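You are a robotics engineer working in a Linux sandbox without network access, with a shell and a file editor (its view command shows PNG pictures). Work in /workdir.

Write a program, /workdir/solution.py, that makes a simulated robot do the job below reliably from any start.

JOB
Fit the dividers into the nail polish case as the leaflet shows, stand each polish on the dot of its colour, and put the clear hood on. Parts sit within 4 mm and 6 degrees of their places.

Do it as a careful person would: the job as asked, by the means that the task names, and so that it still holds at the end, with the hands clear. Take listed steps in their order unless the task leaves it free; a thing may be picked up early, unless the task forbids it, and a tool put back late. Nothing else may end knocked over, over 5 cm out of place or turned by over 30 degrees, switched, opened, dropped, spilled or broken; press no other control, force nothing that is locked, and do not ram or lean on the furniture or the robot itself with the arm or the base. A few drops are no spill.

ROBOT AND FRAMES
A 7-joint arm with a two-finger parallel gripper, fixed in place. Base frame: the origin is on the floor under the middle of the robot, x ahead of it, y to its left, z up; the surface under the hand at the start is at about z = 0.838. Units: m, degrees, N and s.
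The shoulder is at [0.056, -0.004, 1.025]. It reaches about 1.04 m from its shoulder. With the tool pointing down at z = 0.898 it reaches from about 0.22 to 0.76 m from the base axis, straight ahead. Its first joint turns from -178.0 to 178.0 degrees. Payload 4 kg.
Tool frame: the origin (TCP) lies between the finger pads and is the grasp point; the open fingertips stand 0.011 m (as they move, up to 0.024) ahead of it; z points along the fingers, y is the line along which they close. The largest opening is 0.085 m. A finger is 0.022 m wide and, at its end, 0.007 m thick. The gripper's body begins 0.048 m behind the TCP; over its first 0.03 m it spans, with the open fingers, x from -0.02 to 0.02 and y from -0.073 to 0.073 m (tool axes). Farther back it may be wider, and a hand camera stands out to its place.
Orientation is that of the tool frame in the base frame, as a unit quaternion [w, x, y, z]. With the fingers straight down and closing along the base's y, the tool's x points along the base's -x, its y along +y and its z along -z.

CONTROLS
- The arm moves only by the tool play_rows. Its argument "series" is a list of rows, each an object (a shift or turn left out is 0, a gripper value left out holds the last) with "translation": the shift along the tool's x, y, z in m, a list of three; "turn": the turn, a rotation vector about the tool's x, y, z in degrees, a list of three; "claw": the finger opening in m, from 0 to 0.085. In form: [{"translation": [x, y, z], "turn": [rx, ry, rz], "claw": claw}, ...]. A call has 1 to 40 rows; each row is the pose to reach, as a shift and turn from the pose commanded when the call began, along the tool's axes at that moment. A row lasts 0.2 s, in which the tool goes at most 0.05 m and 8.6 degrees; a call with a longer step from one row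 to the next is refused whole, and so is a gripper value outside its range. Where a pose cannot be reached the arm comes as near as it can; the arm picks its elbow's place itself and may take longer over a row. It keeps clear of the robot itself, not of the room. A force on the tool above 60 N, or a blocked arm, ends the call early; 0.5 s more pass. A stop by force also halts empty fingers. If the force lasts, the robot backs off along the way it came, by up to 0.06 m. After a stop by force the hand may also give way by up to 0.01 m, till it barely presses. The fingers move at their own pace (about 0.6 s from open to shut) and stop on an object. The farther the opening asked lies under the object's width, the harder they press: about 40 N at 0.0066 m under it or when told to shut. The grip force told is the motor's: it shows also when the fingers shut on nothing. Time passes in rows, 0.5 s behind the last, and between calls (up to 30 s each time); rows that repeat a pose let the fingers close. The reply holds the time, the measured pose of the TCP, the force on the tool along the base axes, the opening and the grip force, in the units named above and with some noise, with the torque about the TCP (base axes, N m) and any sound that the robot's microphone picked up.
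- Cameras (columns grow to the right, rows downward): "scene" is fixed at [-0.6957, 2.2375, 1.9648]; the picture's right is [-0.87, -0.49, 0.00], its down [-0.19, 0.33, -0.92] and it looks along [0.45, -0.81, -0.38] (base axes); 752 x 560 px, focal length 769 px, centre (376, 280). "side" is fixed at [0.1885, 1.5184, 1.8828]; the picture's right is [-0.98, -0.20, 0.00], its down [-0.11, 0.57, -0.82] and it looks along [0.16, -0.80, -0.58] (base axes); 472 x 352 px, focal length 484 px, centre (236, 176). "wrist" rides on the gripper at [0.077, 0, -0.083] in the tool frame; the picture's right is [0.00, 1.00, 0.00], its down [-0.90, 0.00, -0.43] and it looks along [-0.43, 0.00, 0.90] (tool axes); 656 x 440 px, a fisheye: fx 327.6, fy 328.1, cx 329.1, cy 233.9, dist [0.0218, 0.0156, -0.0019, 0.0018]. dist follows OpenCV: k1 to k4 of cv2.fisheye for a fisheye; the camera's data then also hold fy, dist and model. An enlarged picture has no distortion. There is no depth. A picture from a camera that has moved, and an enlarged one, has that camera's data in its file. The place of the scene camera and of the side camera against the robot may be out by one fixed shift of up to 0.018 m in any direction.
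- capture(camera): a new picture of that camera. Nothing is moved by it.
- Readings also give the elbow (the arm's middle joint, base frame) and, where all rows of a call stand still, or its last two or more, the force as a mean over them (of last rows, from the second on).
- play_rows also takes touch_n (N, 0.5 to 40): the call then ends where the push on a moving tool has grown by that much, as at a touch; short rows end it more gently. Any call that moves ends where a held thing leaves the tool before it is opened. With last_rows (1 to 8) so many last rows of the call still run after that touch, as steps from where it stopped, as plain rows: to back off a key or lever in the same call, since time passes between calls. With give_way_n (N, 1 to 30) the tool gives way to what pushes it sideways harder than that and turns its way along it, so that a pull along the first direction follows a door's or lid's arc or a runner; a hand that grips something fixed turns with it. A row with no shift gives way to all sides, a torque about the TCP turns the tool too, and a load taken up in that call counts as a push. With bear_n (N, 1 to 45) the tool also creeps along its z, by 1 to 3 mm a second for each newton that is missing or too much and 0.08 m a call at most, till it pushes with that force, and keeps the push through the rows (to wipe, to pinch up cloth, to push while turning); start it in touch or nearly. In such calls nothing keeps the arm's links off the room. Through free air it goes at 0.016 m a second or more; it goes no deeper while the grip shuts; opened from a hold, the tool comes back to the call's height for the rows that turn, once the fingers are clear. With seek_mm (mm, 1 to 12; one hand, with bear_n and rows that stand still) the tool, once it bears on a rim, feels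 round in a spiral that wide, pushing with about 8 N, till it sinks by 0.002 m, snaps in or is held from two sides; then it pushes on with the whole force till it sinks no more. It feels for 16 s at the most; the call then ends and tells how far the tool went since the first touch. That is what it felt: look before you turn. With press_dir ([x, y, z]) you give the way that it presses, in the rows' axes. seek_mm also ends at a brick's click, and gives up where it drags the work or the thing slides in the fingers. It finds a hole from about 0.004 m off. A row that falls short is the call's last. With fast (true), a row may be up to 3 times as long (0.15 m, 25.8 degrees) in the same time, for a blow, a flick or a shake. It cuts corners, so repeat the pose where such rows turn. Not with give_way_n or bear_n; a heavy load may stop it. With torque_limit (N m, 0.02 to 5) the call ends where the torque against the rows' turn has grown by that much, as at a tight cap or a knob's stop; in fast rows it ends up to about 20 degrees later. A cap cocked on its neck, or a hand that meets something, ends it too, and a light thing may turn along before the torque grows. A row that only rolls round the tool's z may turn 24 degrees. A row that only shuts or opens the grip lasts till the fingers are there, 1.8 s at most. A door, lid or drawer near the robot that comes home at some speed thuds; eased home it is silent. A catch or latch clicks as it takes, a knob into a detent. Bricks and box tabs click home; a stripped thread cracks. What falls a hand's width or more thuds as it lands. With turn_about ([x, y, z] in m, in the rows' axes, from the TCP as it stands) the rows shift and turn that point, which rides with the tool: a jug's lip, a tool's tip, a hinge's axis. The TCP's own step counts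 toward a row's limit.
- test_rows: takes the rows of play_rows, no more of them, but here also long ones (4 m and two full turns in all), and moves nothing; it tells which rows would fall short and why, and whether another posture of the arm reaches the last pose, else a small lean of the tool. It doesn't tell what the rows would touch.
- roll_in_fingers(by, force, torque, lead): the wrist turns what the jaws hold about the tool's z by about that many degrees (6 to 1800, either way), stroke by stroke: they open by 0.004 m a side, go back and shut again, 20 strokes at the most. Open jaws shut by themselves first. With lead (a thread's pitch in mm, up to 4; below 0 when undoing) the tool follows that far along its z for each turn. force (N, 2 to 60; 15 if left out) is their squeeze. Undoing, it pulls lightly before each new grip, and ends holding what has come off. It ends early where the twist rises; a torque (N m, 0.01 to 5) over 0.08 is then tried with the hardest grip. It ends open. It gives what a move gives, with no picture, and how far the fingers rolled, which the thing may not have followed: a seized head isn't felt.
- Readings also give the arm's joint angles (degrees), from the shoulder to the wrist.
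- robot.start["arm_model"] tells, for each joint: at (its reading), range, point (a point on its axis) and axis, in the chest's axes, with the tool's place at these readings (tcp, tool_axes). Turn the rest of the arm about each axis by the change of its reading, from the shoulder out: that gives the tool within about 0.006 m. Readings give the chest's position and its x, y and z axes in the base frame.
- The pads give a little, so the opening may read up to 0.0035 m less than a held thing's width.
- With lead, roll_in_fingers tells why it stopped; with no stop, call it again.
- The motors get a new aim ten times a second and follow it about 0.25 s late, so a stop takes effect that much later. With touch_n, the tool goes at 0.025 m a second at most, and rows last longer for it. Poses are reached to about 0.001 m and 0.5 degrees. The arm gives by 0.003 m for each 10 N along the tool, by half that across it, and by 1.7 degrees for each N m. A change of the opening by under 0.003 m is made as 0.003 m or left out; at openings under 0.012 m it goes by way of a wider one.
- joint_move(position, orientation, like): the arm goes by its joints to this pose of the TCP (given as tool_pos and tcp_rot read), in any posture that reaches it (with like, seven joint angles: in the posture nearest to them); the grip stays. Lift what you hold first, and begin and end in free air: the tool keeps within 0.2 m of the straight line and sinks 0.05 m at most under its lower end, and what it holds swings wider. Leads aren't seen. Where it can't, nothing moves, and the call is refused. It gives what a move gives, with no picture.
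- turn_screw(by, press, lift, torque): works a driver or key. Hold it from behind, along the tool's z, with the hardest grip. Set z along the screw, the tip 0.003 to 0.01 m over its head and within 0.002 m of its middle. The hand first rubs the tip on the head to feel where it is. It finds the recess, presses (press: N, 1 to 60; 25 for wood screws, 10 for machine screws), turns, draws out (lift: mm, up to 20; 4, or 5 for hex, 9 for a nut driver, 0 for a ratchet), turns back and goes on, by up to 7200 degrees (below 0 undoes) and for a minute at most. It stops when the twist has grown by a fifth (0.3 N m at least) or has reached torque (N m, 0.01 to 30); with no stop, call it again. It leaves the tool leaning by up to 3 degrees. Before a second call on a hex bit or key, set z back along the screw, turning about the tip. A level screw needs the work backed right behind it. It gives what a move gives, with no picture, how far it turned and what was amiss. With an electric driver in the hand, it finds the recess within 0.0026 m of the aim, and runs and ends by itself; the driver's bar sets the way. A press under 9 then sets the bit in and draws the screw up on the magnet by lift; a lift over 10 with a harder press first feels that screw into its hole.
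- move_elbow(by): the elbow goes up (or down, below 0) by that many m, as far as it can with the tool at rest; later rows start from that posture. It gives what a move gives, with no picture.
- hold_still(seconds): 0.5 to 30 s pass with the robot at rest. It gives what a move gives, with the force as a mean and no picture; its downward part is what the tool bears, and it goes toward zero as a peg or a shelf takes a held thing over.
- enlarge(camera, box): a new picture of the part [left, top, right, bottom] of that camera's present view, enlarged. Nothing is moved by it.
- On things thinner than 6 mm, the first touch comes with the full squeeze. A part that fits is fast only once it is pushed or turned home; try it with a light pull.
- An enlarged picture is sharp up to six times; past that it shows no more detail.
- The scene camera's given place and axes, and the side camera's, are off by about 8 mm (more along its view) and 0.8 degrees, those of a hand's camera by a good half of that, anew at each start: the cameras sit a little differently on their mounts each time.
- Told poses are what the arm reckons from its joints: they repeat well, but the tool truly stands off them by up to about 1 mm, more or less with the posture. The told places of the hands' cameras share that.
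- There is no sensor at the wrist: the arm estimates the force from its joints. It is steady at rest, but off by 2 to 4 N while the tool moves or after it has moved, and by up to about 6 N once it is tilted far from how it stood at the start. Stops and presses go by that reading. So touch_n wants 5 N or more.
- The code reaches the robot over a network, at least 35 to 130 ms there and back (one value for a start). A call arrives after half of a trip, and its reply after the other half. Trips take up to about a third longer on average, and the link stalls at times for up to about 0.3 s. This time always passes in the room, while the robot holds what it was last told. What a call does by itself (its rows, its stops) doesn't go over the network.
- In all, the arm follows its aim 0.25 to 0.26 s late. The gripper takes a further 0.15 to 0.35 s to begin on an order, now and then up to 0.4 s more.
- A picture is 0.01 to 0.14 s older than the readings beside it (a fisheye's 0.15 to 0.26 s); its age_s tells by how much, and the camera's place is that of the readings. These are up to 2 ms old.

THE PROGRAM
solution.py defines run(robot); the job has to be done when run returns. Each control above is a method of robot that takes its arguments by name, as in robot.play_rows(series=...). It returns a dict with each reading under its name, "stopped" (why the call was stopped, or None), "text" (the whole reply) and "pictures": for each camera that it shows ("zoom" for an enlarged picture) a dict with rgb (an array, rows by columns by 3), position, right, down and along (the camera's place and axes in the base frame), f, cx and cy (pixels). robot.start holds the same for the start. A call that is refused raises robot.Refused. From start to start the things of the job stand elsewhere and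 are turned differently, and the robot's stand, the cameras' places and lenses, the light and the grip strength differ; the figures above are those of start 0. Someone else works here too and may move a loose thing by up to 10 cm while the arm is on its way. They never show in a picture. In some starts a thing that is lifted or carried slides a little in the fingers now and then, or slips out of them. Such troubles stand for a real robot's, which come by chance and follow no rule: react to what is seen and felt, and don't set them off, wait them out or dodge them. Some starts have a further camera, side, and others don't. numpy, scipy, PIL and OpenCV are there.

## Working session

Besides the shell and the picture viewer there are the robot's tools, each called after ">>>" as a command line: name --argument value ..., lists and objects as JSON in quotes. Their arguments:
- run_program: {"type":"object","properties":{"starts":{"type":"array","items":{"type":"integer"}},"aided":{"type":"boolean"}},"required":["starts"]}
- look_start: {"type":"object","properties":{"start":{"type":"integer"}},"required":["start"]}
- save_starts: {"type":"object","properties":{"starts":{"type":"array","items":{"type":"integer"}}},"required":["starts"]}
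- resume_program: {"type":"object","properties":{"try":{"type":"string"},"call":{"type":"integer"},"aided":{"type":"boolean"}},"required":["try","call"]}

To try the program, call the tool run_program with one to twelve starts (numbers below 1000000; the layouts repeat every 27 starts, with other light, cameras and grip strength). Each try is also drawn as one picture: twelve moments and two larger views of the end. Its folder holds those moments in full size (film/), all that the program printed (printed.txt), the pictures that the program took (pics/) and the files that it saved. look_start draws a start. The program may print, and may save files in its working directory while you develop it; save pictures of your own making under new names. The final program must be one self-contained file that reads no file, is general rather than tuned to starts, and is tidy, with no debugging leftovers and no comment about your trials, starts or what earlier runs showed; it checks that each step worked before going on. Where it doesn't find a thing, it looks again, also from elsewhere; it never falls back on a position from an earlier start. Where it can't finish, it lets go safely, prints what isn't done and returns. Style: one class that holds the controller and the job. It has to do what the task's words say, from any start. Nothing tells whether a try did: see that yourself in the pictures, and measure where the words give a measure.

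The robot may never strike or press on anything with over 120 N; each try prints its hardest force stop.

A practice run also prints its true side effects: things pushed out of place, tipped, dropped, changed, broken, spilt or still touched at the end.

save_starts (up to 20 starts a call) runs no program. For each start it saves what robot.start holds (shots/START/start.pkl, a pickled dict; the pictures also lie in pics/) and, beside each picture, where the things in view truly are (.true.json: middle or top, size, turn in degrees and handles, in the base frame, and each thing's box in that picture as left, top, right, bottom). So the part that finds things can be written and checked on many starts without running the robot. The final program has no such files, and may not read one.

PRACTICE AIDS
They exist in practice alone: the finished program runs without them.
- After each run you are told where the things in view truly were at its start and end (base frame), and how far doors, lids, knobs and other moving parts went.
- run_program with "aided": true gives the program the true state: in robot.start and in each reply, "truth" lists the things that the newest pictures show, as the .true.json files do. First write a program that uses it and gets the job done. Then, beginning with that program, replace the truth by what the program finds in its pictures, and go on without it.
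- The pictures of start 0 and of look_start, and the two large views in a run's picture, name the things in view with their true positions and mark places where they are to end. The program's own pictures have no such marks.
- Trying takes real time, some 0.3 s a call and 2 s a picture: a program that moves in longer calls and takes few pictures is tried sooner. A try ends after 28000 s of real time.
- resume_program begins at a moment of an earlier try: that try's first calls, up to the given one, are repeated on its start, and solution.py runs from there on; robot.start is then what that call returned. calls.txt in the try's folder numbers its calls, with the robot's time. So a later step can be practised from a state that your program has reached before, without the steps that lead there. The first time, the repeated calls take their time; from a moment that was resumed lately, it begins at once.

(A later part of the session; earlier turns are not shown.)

>>> run_program --starts '[248,249,250,251,252,253,254,255]'

```text
start 248: the program ran to its end; ended at 649 s after 347 calls; force stops 0; side effects: none; picture: runs/042_start248/film.png
truly, at the start (base frame, m): nail polish case middle [0.55, 0.05, 0.861], turned -90.0 degrees; long grey divider middle [0.505, -0.096, 0.863], turned 11.0 degrees; short brown divider middle [0.519, -0.17, 0.863], turned 11.0 degrees; long grey divider middle [0.512, -0.133, 0.863], turned 11.0 degrees; short brown divider middle [0.526, -0.208, 0.863], turned 11.0 degrees; blue nail polish middle [0.422, 0.44, 0.852], turned 90.0 degrees; yellow nail polish middle [0.405, 0.374, 0.852], turned -89.0 degrees; pink nail polish middle [0.628, 0.448, 0.882], turned -125.0 degrees; teal nail polish middle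 [0.628, 0.38, 0.882], turned -166.0 degrees; red nail polish middle [0.507, 0.229, 0.882], turned -19.0 degrees; white nail polish middle [0.591, 0.165, 0.882], turned 119.0 degrees; purple nail polish middle [0.515, 0.315, 0.882], turned 55.0 degrees; orange nail polish middle [0.629, 0.232, 0.882], turned 126.0 degrees; green nail polish middle [0.612, 0.321, 0.882], turned -18.0 degrees; clear hood middle [0.544, -0.306, 0.898], turned -79.0 degrees; divider board middle [0.53, -0.229, 0.848], turned -79.0 degrees
truly, at the end (base frame, m): nail polish case middle [0.55, 0.05, 0.861], turned -90.0 degrees; long grey divider middle [0.571, 0.05, 0.867], turned 90.0 degrees; short brown divider middle [0.551, 0.026, 0.867], turned 0.0 degrees; long grey divider middle [0.531, 0.05, 0.867], turned 90.0 degrees; short brown divider middle [0.55, 0.073, 0.867], turned 0.0 degrees; blue nail polish middle [0.591, 0.049, 0.886], turned -109.0 degrees; yellow nail polish middle [0.51, 0.004, 0.886], turned 54.0 degrees; pink nail polish middle [0.551, 0.096, 0.886], turned 129.0 degrees; teal nail polish middle [0.59, 0.004, 0.886], turned 134.0 degrees; red nail polish middle [0.51, 0.097, 0.886], turned -49.0 degrees; white nail polish middle [0.55, 0.05, 0.886], turned 59.0 degrees; purple nail polish middle [0.59, 0.097, 0.886], turned -20.0 degrees; orange nail polish middle [0.511, 0.05, 0.886], turned -39.0 degrees; green nail polish middle [0.549, 0.004, 0.886], turned -94.0 degrees; clear hood middle [0.552, 0.05, 0.902], turned -90.0 degrees; straightener jaw middle [0.75, -0.021, 0.886], turned to 8.0 degrees (shut 0.0, open 8.0)
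truly, parts that move: wax warmer dial turns from 0 (shut) to 180 (open) degrees: 0 at the start, 0 to 0 on the way, 0 at the end; straightener jaw turns from 0 (shut) to 8 (open) degrees: 8 at the start, 8 to 8 on the way, 8 at the end; steamer nozzle turns from 0 (shut) to 30 (open) degrees: -0 at the start, -0 to -0 on the way, -0 at the end; make-up mirror head turns from 0 (shut) to 25 (open) degrees: 0 at the start, 0 to 0 on the way, 0 at the end; facial steamer power button slides from 0 (shut) to 2 (open) mm: -0 at the start, -0 to -0 on the way, -0 at the end; nail drawer slides from 0 (shut) to 360 (open) mm: 0 at the start, 0 to 0 on the way, 0 at the end
The case is assembled.

start 249: the program ran to its end; ended at 655 s after 355 calls; force stops 0; side effects: none; picture: runs/042_start249/film.png
truly, at the start (base frame, m): nail polish case middle [0.467, 0.401, 0.861], turned -45.0 degrees; long grey divider middle [0.548, 0.279, 0.863], turned 48.0 degrees; short brown divider middle [0.604, 0.228, 0.863], turned 48.0 degrees; long grey divider middle [0.576, 0.254, 0.863], turned 48.0 degrees; short brown divider middle [0.632, 0.203, 0.863], turned 48.0 degrees; blue nail polish middle [0.337, 0.676, 0.882], turned 118.0 degrees; yellow nail polish middle [0.372, 0.478, 0.882], turned 109.0 degrees; teal nail polish middle [0.199, 0.634, 0.882], turned 107.0 degrees; red nail polish middle [0.346, 0.551, 0.882], turned -138.0 degrees; white nail polish middle [0.228, 0.583, 0.882], turned -146.0 degrees; purple nail polish middle [0.292, 0.635, 0.882], turned -94.0 degrees; orange nail polish middle [0.432, 0.562, 0.882], turned -111.0 degrees; green nail polish middle [0.378, 0.641, 0.882], turned 41.0 degrees; clear hood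 middle [0.706, 0.135, 0.898], turned -42.0 degrees; divider board middle [0.649, 0.188, 0.848], turned -42.0 degrees
truly, at the end (base frame, m): nail polish case middle [0.467, 0.401, 0.861], turned -45.0 degrees; long grey divider middle [0.481, 0.415, 0.867], turned -45.0 degrees; short brown divider middle [0.484, 0.385, 0.867], turned 45.0 degrees; long grey divider middle [0.453, 0.387, 0.867], turned -45.0 degrees; short brown divider middle [0.451, 0.418, 0.867], turned 45.0 degrees; blue nail polish middle [0.494, 0.43, 0.886], turned 72.0 degrees; yellow nail polish middle [0.471, 0.34, 0.886], turned 93.0 degrees; pink nail polish middle [0.435, 0.434, 0.886], turned 6.0 degrees; teal nail polish middle [0.528, 0.396, 0.886], turned 107.0 degrees; red nail polish middle [0.405, 0.406, 0.886], turned -153.0 degrees; white nail polish middle [0.466, 0.401, 0.886], turned -176.0 degrees; purple nail polish middle [0.462, 0.463, 0.886], turned -155.0 degrees; orange nail polish middle [0.438, 0.373, 0.886], turned -126.0 degrees; green nail polish middle [0.501, 0.369, 0.886], turned -3.0 degrees; clear hood middle [0.469, 0.401, 0.902], turned -45.0 degrees; straightener jaw middle [0.687, 0.516, 0.886], turned to 8.0 degrees (shut 0.0, open 8.0)
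truly, parts that move: wax warmer dial turns from 0 (shut) to 180 (open) degrees: 0 at the start, 0 to 0 on the way, 0 at the end; straightener jaw turns from 0 (shut) to 8 (open) degrees: 8 at the start, 8 to 8 on the way, 8 at the end; steamer nozzle turns from 0 (shut) to 30 (open) degrees: -0 at the start, -0 to -0 on the way, -0 at the end; make-up mirror head turns from 0 (shut) to 25 (open) degrees: 0 at the start, 0 to 0 on the way, 0 at the end; facial steamer power button slides from 0 (shut) to 2 (open) mm: -0 at the start, -0 to -0 on the way, -0 at the end
The case is assembled.

start 250: the program ran to its end; ended at 762 s after 408 calls; force stops 0; side effects: none; picture: runs/042_start250/film.png
truly, at the start (base frame, m): nail polish case middle [0.541, 0.05, 0.861], turned -92.0 degrees; long grey divider middle [0.604, -0.132, 0.863], turned 3.0 degrees; short brown divider middle [0.608, -0.208, 0.863], turned 3.0 degrees; long grey divider middle [0.606, -0.17, 0.863], turned 3.0 degrees; short brown divider middle [0.61, -0.245, 0.863], turned 3.0 degrees; blue nail polish middle [0.407, 0.308, 0.852], turned -95.0 degrees; yellow nail polish middle [0.478, 0.187, 0.882], turned -74.0 degrees; pink nail polish middle [0.53, 0.335, 0.882], turned -55.0 degrees; teal nail polish middle [0.472, 0.358, 0.882], turned 79.0 degrees; red nail polish middle [0.628, 0.193, 0.882], turned -136.0 degrees; white nail polish middle [0.515, 0.251, 0.882], turned -65.0 degrees; purple nail polish middle [0.57, 0.259, 0.882], turned -52.0 degrees; orange nail polish middle [0.618, 0.351, 0.882], turned -1.0 degrees; green nail polish middle [0.624, 0.284, 0.882], turned -112.0 degrees; clear hood middle [0.615, -0.345, 0.898], turned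 -87.0 degrees
truly, at the end (base frame, m): nail polish case middle [0.541, 0.05, 0.861], turned -92.0 degrees; long grey divider middle [0.561, 0.05, 0.867], turned 89.0 degrees; short brown divider middle [0.54, 0.027, 0.867], turned -1.0 degrees; long grey divider middle [0.521, 0.051, 0.867], turned 89.0 degrees; short brown divider middle [0.542, 0.073, 0.867], turned -1.0 degrees; blue nail polish middle [0.58, 0.051, 0.886], turned 89.0 degrees; yellow nail polish middle [0.499, 0.006, 0.886], turned -106.0 degrees; pink nail polish middle [0.543, 0.096, 0.886], turned -86.0 degrees; teal nail polish middle [0.581, 0.004, 0.886], turned 3.0 degrees; red nail polish middle [0.503, 0.097, 0.886], turned -46.0 degrees; white nail polish middle [0.541, 0.051, 0.886], turned -97.0 degrees; purple nail polish middle [0.583, 0.095, 0.886], turned -69.0 degrees; orange nail polish middle [0.501, 0.052, 0.886], turned -82.0 degrees; green nail polish middle [0.539, 0.004, 0.886], turned 112.0 degrees; clear hood middle [0.543, 0.051, 0.902], turned -92.0 degrees; straightener jaw middle [0.75, -0.021, 0.886], turned to 8.0 degrees (shut 0.0, open 8.0)
truly, parts that move: straightener jaw turns from 0 (shut) to 8 (open) degrees: 8 at the start, 8 to 8 on the way, 8 at the end; wax warmer dial turns from 0 (shut) to 180 (open) degrees: 0 at the start, 0 to 0 on the way, 0 at the end; steamer nozzle turns from 0 (shut) to 30 (open) degrees: -0 at the start, -0 to -0 on the way, -0 at the end; make-up mirror head turns from 0 (shut) to 25 (open) degrees: 0 at the start, 0 to 0 on the way, 0 at the end; hair straightener switch slides from 0 (shut) to 10 (open) mm: 0 at the start, 0 to 0 on the way, 0 at the end; nail drawer slides from 0 (shut) to 360 (open) mm: 0 at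 the start, 0 to 0 on the way, 0 at the end
Trouble: the hood part slipped out of the fingers
The case is assembled.

start 251: the program ran to its end; ended at 678 s after 367 calls; force stops 0; side effects: none; picture: runs/042_start251/film.png
truly, at the start (base frame, m): nail polish case middle [0.584, -0.093, 0.861], turned -95.0 degrees; long grey divider middle [0.528, -0.227, 0.863], turned 4.0 degrees; short brown divider middle [0.533, -0.303, 0.863], turned 4.0 degrees; long grey divider middle [0.531, -0.265, 0.863], turned 4.0 degrees; short brown divider middle [0.536, -0.341, 0.863], turned 4.0 degrees; blue nail polish middle [0.634, 0.097, 0.882], turned -160.0 degrees; yellow nail polish middle [0.589, 0.166, 0.882], turned -91.0 degrees; pink nail polish middle [0.644, 0.196, 0.882], turned -62.0 degrees; teal nail polish middle [0.703, 0.079, 0.88], turned 174.0 degrees; red nail polish middle [0.462, 0.214, 0.852], turned 86.0 degrees; white nail polish middle [0.611, 0.259, 0.882], turned -45.0 degrees; purple nail polish middle [0.527, 0.08, 0.882], turned 11.0 degrees; orange nail polish middle [0.61, 0.035, 0.882], turned -90.0 degrees; green nail polish middle [0.464, 0.293, 0.852], turned -91.0 degrees; clear hood middle [0.542, -0.441, 0.898], turned -86.0 degrees; divider board middle [0.537, -0.363, 0.848], turned -86.0 degrees
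truly, at the end (base frame, m): nail polish case middle [0.584, -0.093, 0.861], turned -95.0 degrees; long grey divider middle [0.604, -0.094, 0.867], turned -94.0 degrees; short brown divider middle [0.583, -0.116, 0.867], turned -5.0 degrees; long grey divider middle [0.565, -0.091, 0.867], turned -95.0 degrees; short brown divider middle [0.587, -0.07, 0.867], turned -4.0 degrees; blue nail polish middle [0.625, -0.096, 0.886], turned 120.0 degrees; yellow nail polish middle [0.541, -0.134, 0.886], turned -126.0 degrees; pink nail polish middle [0.589, -0.046, 0.886], turned -98.0 degrees; teal nail polish middle [0.621, -0.141, 0.886], turned -49.0 degrees; red nail polish middle [0.548, -0.045, 0.886], turned -82.0 degrees; white nail polish middle [0.584, -0.093, 0.886], turned -3.0 degrees; purple nail polish middle [0.628, -0.05, 0.886], turned 20.0 degrees; orange nail polish middle [0.545, -0.088, 0.886], turned -95.0 degrees; green nail polish middle [0.581, -0.139, 0.886], turned 142.0 degrees; clear hood middle [0.586, -0.093, 0.902], turned -95.0 degrees; straightener jaw middle [0.8, -0.171, 0.886], turned to 8.0 degrees (shut 0.0, open 8.0)
truly, parts that move: wax warmer dial turns from 0 (shut) to 180 (open) degrees: 0 at the start, 0 to 0 on the way, 0 at the end; straightener jaw turns from 0 (shut) to 8 (open) degrees: 8 at the start, 8 to 8 on the way, 8 at the end; steamer nozzle turns from 0 (shut) to 30 (open) degrees: -0 at the start, -0 to -0 on the way, -0 at the end; make-up mirror head turns from 0 (shut) to 25 (open) degrees: 0 at the start, 0 to 0 on the way, 0 at the end; nail drawer slides from 0 (shut) to 360 (open) mm: 0 at the start, 0 to 0 on the way, 0 at the end
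The case is assembled.

start 252: the program ran to its end; ended at 676 s after 368 calls; force stops 0; side effects: none; picture: runs/042_start252/film.png
truly, at the start (base frame, m): nail polish case middle [0.498, 0.01, 0.861], turned -91.0 degrees; long grey divider middle [0.481, -0.121, 0.863], turned -1.0 degrees; short brown divider middle [0.479, -0.197, 0.863], turned -1.0 degrees; long grey divider middle [0.48, -0.159, 0.863], turned -1.0 degrees; short brown divider middle [0.478, -0.235, 0.863], turned -1.0 degrees; blue nail polish middle [0.49, 0.374, 0.882], turned -87.0 degrees; yellow nail polish middle [0.407, 0.314, 0.852], turned -88.0 degrees; pink nail polish middle [0.521, 0.286, 0.882], turned 109.0 degrees; teal nail polish middle [0.511, 0.136, 0.882], turned -165.0 degrees; red nail polish middle [0.588, 0.269, 0.882], turned 165.0 degrees; white nail polish middle [0.553, 0.377, 0.882], turned -87.0 degrees; purple nail polish middle [0.516, 0.206, 0.882], turned -11.0 degrees; orange nail polish middle [0.628, 0.213, 0.882], turned 60.0 degrees; green nail polish middle [0.6, 0.369, 0.882], turned 177.0 degrees; clear hood middle [0.476, -0.335, 0.898], turned -91.0 degrees; polish board middle [0.554, 0.257, 0.842], turned -87.0 degrees
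truly, at the end (base frame, m): nail polish case middle [0.498, 0.01, 0.861], turned -91.0 degrees; long grey divider middle [0.518, 0.009, 0.867], turned 89.0 degrees; short brown divider middle [0.498, -0.013, 0.867], turned -1.0 degrees; long grey divider middle [0.478, 0.01, 0.867], turned 89.0 degrees; short brown divider middle [0.499, 0.033, 0.867], turned -1.0 degrees; blue nail polish middle [0.538, 0.01, 0.886], turned -14.0 degrees; yellow nail polish middle [0.457, -0.036, 0.886], turned 19.0 degrees; pink nail polish middle [0.498, 0.057, 0.886], turned 92.0 degrees; teal nail polish middle [0.537, -0.037, 0.886], turned 180.0 degrees; red nail polish middle [0.459, 0.058, 0.886], turned 134.0 degrees; white nail polish middle [0.499, 0.009, 0.886], turned -13.0 degrees; purple nail polish middle [0.539, 0.056, 0.886], turned -43.0 degrees; orange nail polish middle [0.458, 0.011, 0.886], turned 13.0 degrees; green nail polish middle [0.497, -0.035, 0.886], turned -109.0 degrees; clear hood middle [0.5, 0.009, 0.902], turned -91.0 degrees; straightener jaw middle [0.75, -0.071, 0.886], turned to 8.0 degrees (shut 0.0, open 8.0)
truly, parts that move: wax warmer dial turns from 0 (shut) to 180 (open) degrees: 0 at the start, 0 to 0 on the way, 0 at the end; straightener jaw turns from 0 (shut) to 8 (open) degrees: 8 at the start, 8 to 8 on the way, 8 at the end; steamer nozzle turns from 0 (shut) to 30 (open) degrees: -0 at the start, -0 to -0 on the way, -0 at the end; make-up mirror head turns from 0 (shut) to 25 (open) degrees: 0 at the start, 0 to 0 on the way, 0 at the end; nail drawer slides from 0 (shut) to 360 (open) mm: 0 at the start, 0 to 0 on the way, 0 at the end
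The case is assembled.

start 253: the program ran to its end; ended at 851 s after 446 calls; force stops 0; side effects: none; picture: runs/042_start253/film.png
truly, at the start (base frame, m): nail polish case middle [0.459, 0.389, 0.861], turned -45.0 degrees; long grey divider middle [0.564, 0.276, 0.863], turned 32.0 degrees; short brown divider middle [0.604, 0.211, 0.863], turned 32.0 degrees; long grey divider middle [0.584, 0.244, 0.863], turned 32.0 degrees; short brown divider middle [0.624, 0.179, 0.863], turned 32.0 degrees; blue nail polish middle [0.316, 0.637, 0.882], turned -54.0 degrees; yellow nail polish middle [0.215, 0.545, 0.882], turned -134.0 degrees; pink nail polish middle [0.226, 0.719, 0.882], turned -16.0 degrees; teal nail polish middle [0.391, 0.554, 0.882], turned 77.0 degrees; red nail polish middle [0.351, 0.439, 0.882], turned 75.0 degrees; white nail polish middle [0.277, 0.526, 0.882], turned 102.0 degrees; purple nail polish middle [0.262, 0.6, 0.882], turned 18.0 degrees; orange nail polish middle [0.371, 0.492, 0.882], turned -45.0 degrees; green nail polish middle [0.322, 0.559, 0.882], turned 142.0 degrees; clear hood middle [0.677, 0.094, 0.898], turned -58.0 degrees; polish board middle [0.283, 0.573, 0.842], turned -45.0 degrees
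truly, at the end (base frame, m): nail polish case middle [0.46, 0.389, 0.861], turned -45.0 degrees; long grey divider middle [0.474, 0.403, 0.867], turned -45.0 degrees; short brown divider middle [0.476, 0.373, 0.867], turned 45.0 degrees; long grey divider middle [0.446, 0.375, 0.867], turned -45.0 degrees; short brown divider middle [0.444, 0.406, 0.867], turned 45.0 degrees; blue nail polish middle [0.489, 0.417, 0.886], turned -84.0 degrees; yellow nail polish middle [0.463, 0.327, 0.886], turned -163.0 degrees; pink nail polish middle [0.427, 0.421, 0.886], turned -137.0 degrees; teal nail polish middle [0.521, 0.385, 0.886], turned 2.0 degrees; red nail polish middle [0.398, 0.394, 0.886], turned 60.0 degrees; white nail polish middle [0.459, 0.389, 0.886], turned 87.0 degrees; purple nail polish middle [0.455, 0.45, 0.886], turned -72.0 degrees; orange nail polish middle [0.432, 0.361, 0.886], turned -60.0 degrees; green nail polish middle [0.492, 0.356, 0.886], turned 93.0 degrees; clear hood middle [0.46, 0.39, 0.902], turned -45.0 degrees; straightener jaw middle [0.651, 0.48, 0.886], turned to 8.0 degrees (shut 0.0, open 8.0)
truly, parts that move: wax warmer dial turns from 0 (shut) to 180 (open) degrees: 0 at the start, 0 to 0 on the way, 0 at the end; straightener jaw turns from 0 (shut) to 8 (open) degrees: 8 at the start, 8 to 8 on the way, 8 at the end; steamer nozzle turns from 0 (shut) to 30 (open) degrees: -0 at the start, -0 to -0 on the way, -0 at the end; make-up mirror head turns from 0 (shut) to 25 (open) degrees: 0 at the start, 0 to 0 on the way, 0 at the end; hair straightener switch slides from 0 (shut) to 10 (open) mm: 0 at the start, 0 to 0 on the way, 0 at the end; facial steamer power button slides from 0 (shut) to 2 (open) mm: -0 at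 the start, -0 to -0 on the way, -0 at the end
Trouble: the grey 1 part slipped out of the fingers
The case is assembled.

start 254: the program ran to its end; ended at 634 s after 351 calls; force stops 0; side effects: none; picture: runs/042_start254/film.png
truly, at the start (base frame, m): nail polish case middle [0.389, 0.46, 0.861], turned -45.0 degrees; long grey divider middle [0.478, 0.329, 0.863], turned 51.0 degrees; short brown divider middle [0.536, 0.281, 0.863], turned 51.0 degrees; long grey divider middle [0.507, 0.305, 0.863], turned 51.0 degrees; short brown divider middle [0.566, 0.257, 0.863], turned 51.0 degrees; blue nail polish middle [0.003, 0.647, 0.852], turned 132.0 degrees; yellow nail polish middle [0.242, 0.525, 0.882], turned 40.0 degrees; pink nail polish middle [0.149, 0.596, 0.882], turned -141.0 degrees; teal nail polish middle [0.116, 0.652, 0.882], turned -57.0 degrees; red nail polish middle [0.255, 0.586, 0.882], turned -129.0 degrees; white nail polish middle [0.281, 0.641, 0.882], turned -115.0 degrees; purple nail polish middle [0.257, 0.696, 0.882], turned 131.0 degrees; orange nail polish middle [0.329, 0.576, 0.882], turned -135.0 degrees; green nail polish middle [0.151, 0.728, 0.882], turned 165.0 degrees; clear hood middle [0.643, 0.193, 0.898], turned -39.0 degrees; divider board middle [0.583, 0.243, 0.848], turned -39.0 degrees
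truly, at the end (base frame, m): nail polish case middle [0.389, 0.46, 0.861], turned -45.0 degrees; long grey divider middle [0.404, 0.474, 0.867], turned 135.0 degrees; short brown divider middle [0.406, 0.444, 0.867], turned 45.0 degrees; long grey divider middle [0.375, 0.446, 0.867], turned 135.0 degrees; short brown divider middle [0.373, 0.477, 0.867], turned 45.0 degrees; blue nail polish middle [0.418, 0.489, 0.886], turned -68.0 degrees; yellow nail polish middle [0.392, 0.399, 0.886], turned 10.0 degrees; pink nail polish middle [0.356, 0.493, 0.886], turned -142.0 degrees; teal nail polish middle [0.449, 0.455, 0.886], turned -72.0 degrees; red nail polish middle [0.327, 0.464, 0.886], turned -160.0 degrees; white nail polish middle [0.388, 0.461, 0.886], turned -176.0 degrees; purple nail polish middle [0.385, 0.522, 0.886], turned 102.0 degrees; orange nail polish middle [0.36, 0.432, 0.886], turned -150.0 degrees; green nail polish middle [0.422, 0.429, 0.886], turned 136.0 degrees; clear hood middle [0.389, 0.461, 0.902], turned -45.0 degrees; straightener jaw middle [0.58, 0.551, 0.886], turned to 8.0 degrees (shut 0.0, open 8.0)
truly, parts that move: straightener jaw turns from 0 (shut) to 8 (open) degrees: 8 at the start, 8 to 8 on the way, 8 at the end; wax warmer dial turns from 0 (shut) to 180 (open) degrees: 0 at the start, 0 to 0 on the way, 0 at the end; steamer nozzle turns from 0 (shut) to 30 (open) degrees: -0 at the start, -0 to -0 on the way, -0 at the end; make-up mirror head turns from 0 (shut) to 25 (open) degrees: 0 at the start, 0 to 0 on the way, 0 at the end; nail drawer slides from 0 (shut) to 360 (open) mm: 0 at the start, 0 to 0 on the way, 0 at the end
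The case is assembled.

start 255: the program ran to its end; ended at 1388 s after 747 calls; force stops 0; side effects: none; picture: runs/042_start255/film.png
truly, at the start (base frame, m): nail polish case middle [0.524, -0.012, 0.861], turned -91.0 degrees; long grey divider middle [0.61, -0.182, 0.863], turned 4.0 degrees; short brown divider middle [0.616, -0.258, 0.863], turned 4.0 degrees; long grey divider middle [0.613, -0.22, 0.863], turned 4.0 degrees; short brown divider middle [0.619, -0.295, 0.863], turned 4.0 degrees; blue nail polish middle [0.629, 0.184, 0.882], turned -161.0 degrees; yellow nail polish middle [0.491, 0.388, 0.882], turned -118.0 degrees; pink nail polish middle [0.636, 0.262, 0.882], turned 38.0 degrees; teal nail polish middle [0.536, 0.289, 0.882], turned 9.0 degrees; red nail polish middle [0.562, 0.153, 0.882], turned 30.0 degrees; white nail polish middle [0.564, 0.345, 0.882], turned -120.0 degrees; purple nail polish middle [0.559, 0.209, 0.882], turned 99.0 degrees; orange nail polish middle [0.398, 0.209, 0.852], turned -91.0 degrees; green nail polish middle [0.615, 0.345, 0.882], turned -90.0 degrees; clear hood middle [0.626, -0.395, 0.898], turned -86.0 degrees; polish board middle [0.555, 0.255, 0.842], turned -90.0 degrees
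truly, at the end (base frame, m): nail polish case middle [0.524, -0.012, 0.861], turned -91.0 degrees; long grey divider middle [0.544, -0.012, 0.867], turned -91.0 degrees; short brown divider middle [0.524, -0.035, 0.867], turned -1.0 degrees; long grey divider middle [0.505, -0.011, 0.867], turned -91.0 degrees; short brown divider middle [0.525, 0.012, 0.867], turned -1.0 degrees; blue nail polish middle [0.564, -0.011, 0.886], turned -90.0 degrees; yellow nail polish middle [0.482, -0.057, 0.886], turned 136.0 degrees; pink nail polish middle [0.525, 0.035, 0.886], turned -68.0 degrees; teal nail polish middle [0.564, -0.059, 0.886], turned -23.0 degrees; red nail polish middle [0.485, 0.035, 0.886], turned 29.0 degrees; white nail polish middle [0.524, -0.012, 0.886], turned -76.0 degrees; purple nail polish middle [0.566, 0.034, 0.886], turned 97.0 degrees; orange nail polish middle [0.485, -0.013, 0.886], turned -3.0 degrees; green nail polish middle [0.523, -0.057, 0.886], turned -17.0 degrees; clear hood middle [0.525, -0.012, 0.902], turned -92.0 degrees; straightener jaw middle [0.75, -0.071, 0.886], turned to 8.0 degrees (shut 0.0, open 8.0)
truly, parts that move: wax warmer dial turns from 0 (shut) to 180 (open) degrees: 0 at the start, 0 to 0 on the way, 0 at the end; straightener jaw turns from 0 (shut) to 8 (open) degrees: 8 at the start, 8 to 8 on the way, 8 at the end; steamer nozzle turns from 0 (shut) to 30 (open) degrees: -0 at the start, -0 to -0 on the way, -0 at the end; make-up mirror head turns from 0 (shut) to 25 (open) degrees: 0 at the start, 0 to 0 on the way, 0 at the end; nail drawer slides from 0 (shut) to 360 (open) mm: 0 at the start, 0 to 0 on the way, 0 at the end
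Trouble: the fingers missed the hood part
Trouble: the blue part slipped out of the fingers
Trouble: the pink part is not in sight
The case is assembled.
```

```bash
cd /workdir && cmp solution.py v/sol_042.py && echo same && wc -l solution.py && python3 lint.py; ls runs | tail -12
```

```text
same
2119 solution.py
undefined set()
2120 lines; >120: 0 >130: 0 max 120
041_start244
041_start245
041_start246
041_start247
042_start248
042_start249
042_start250
042_start251
042_start252
042_start253
042_start254
042_start255
```

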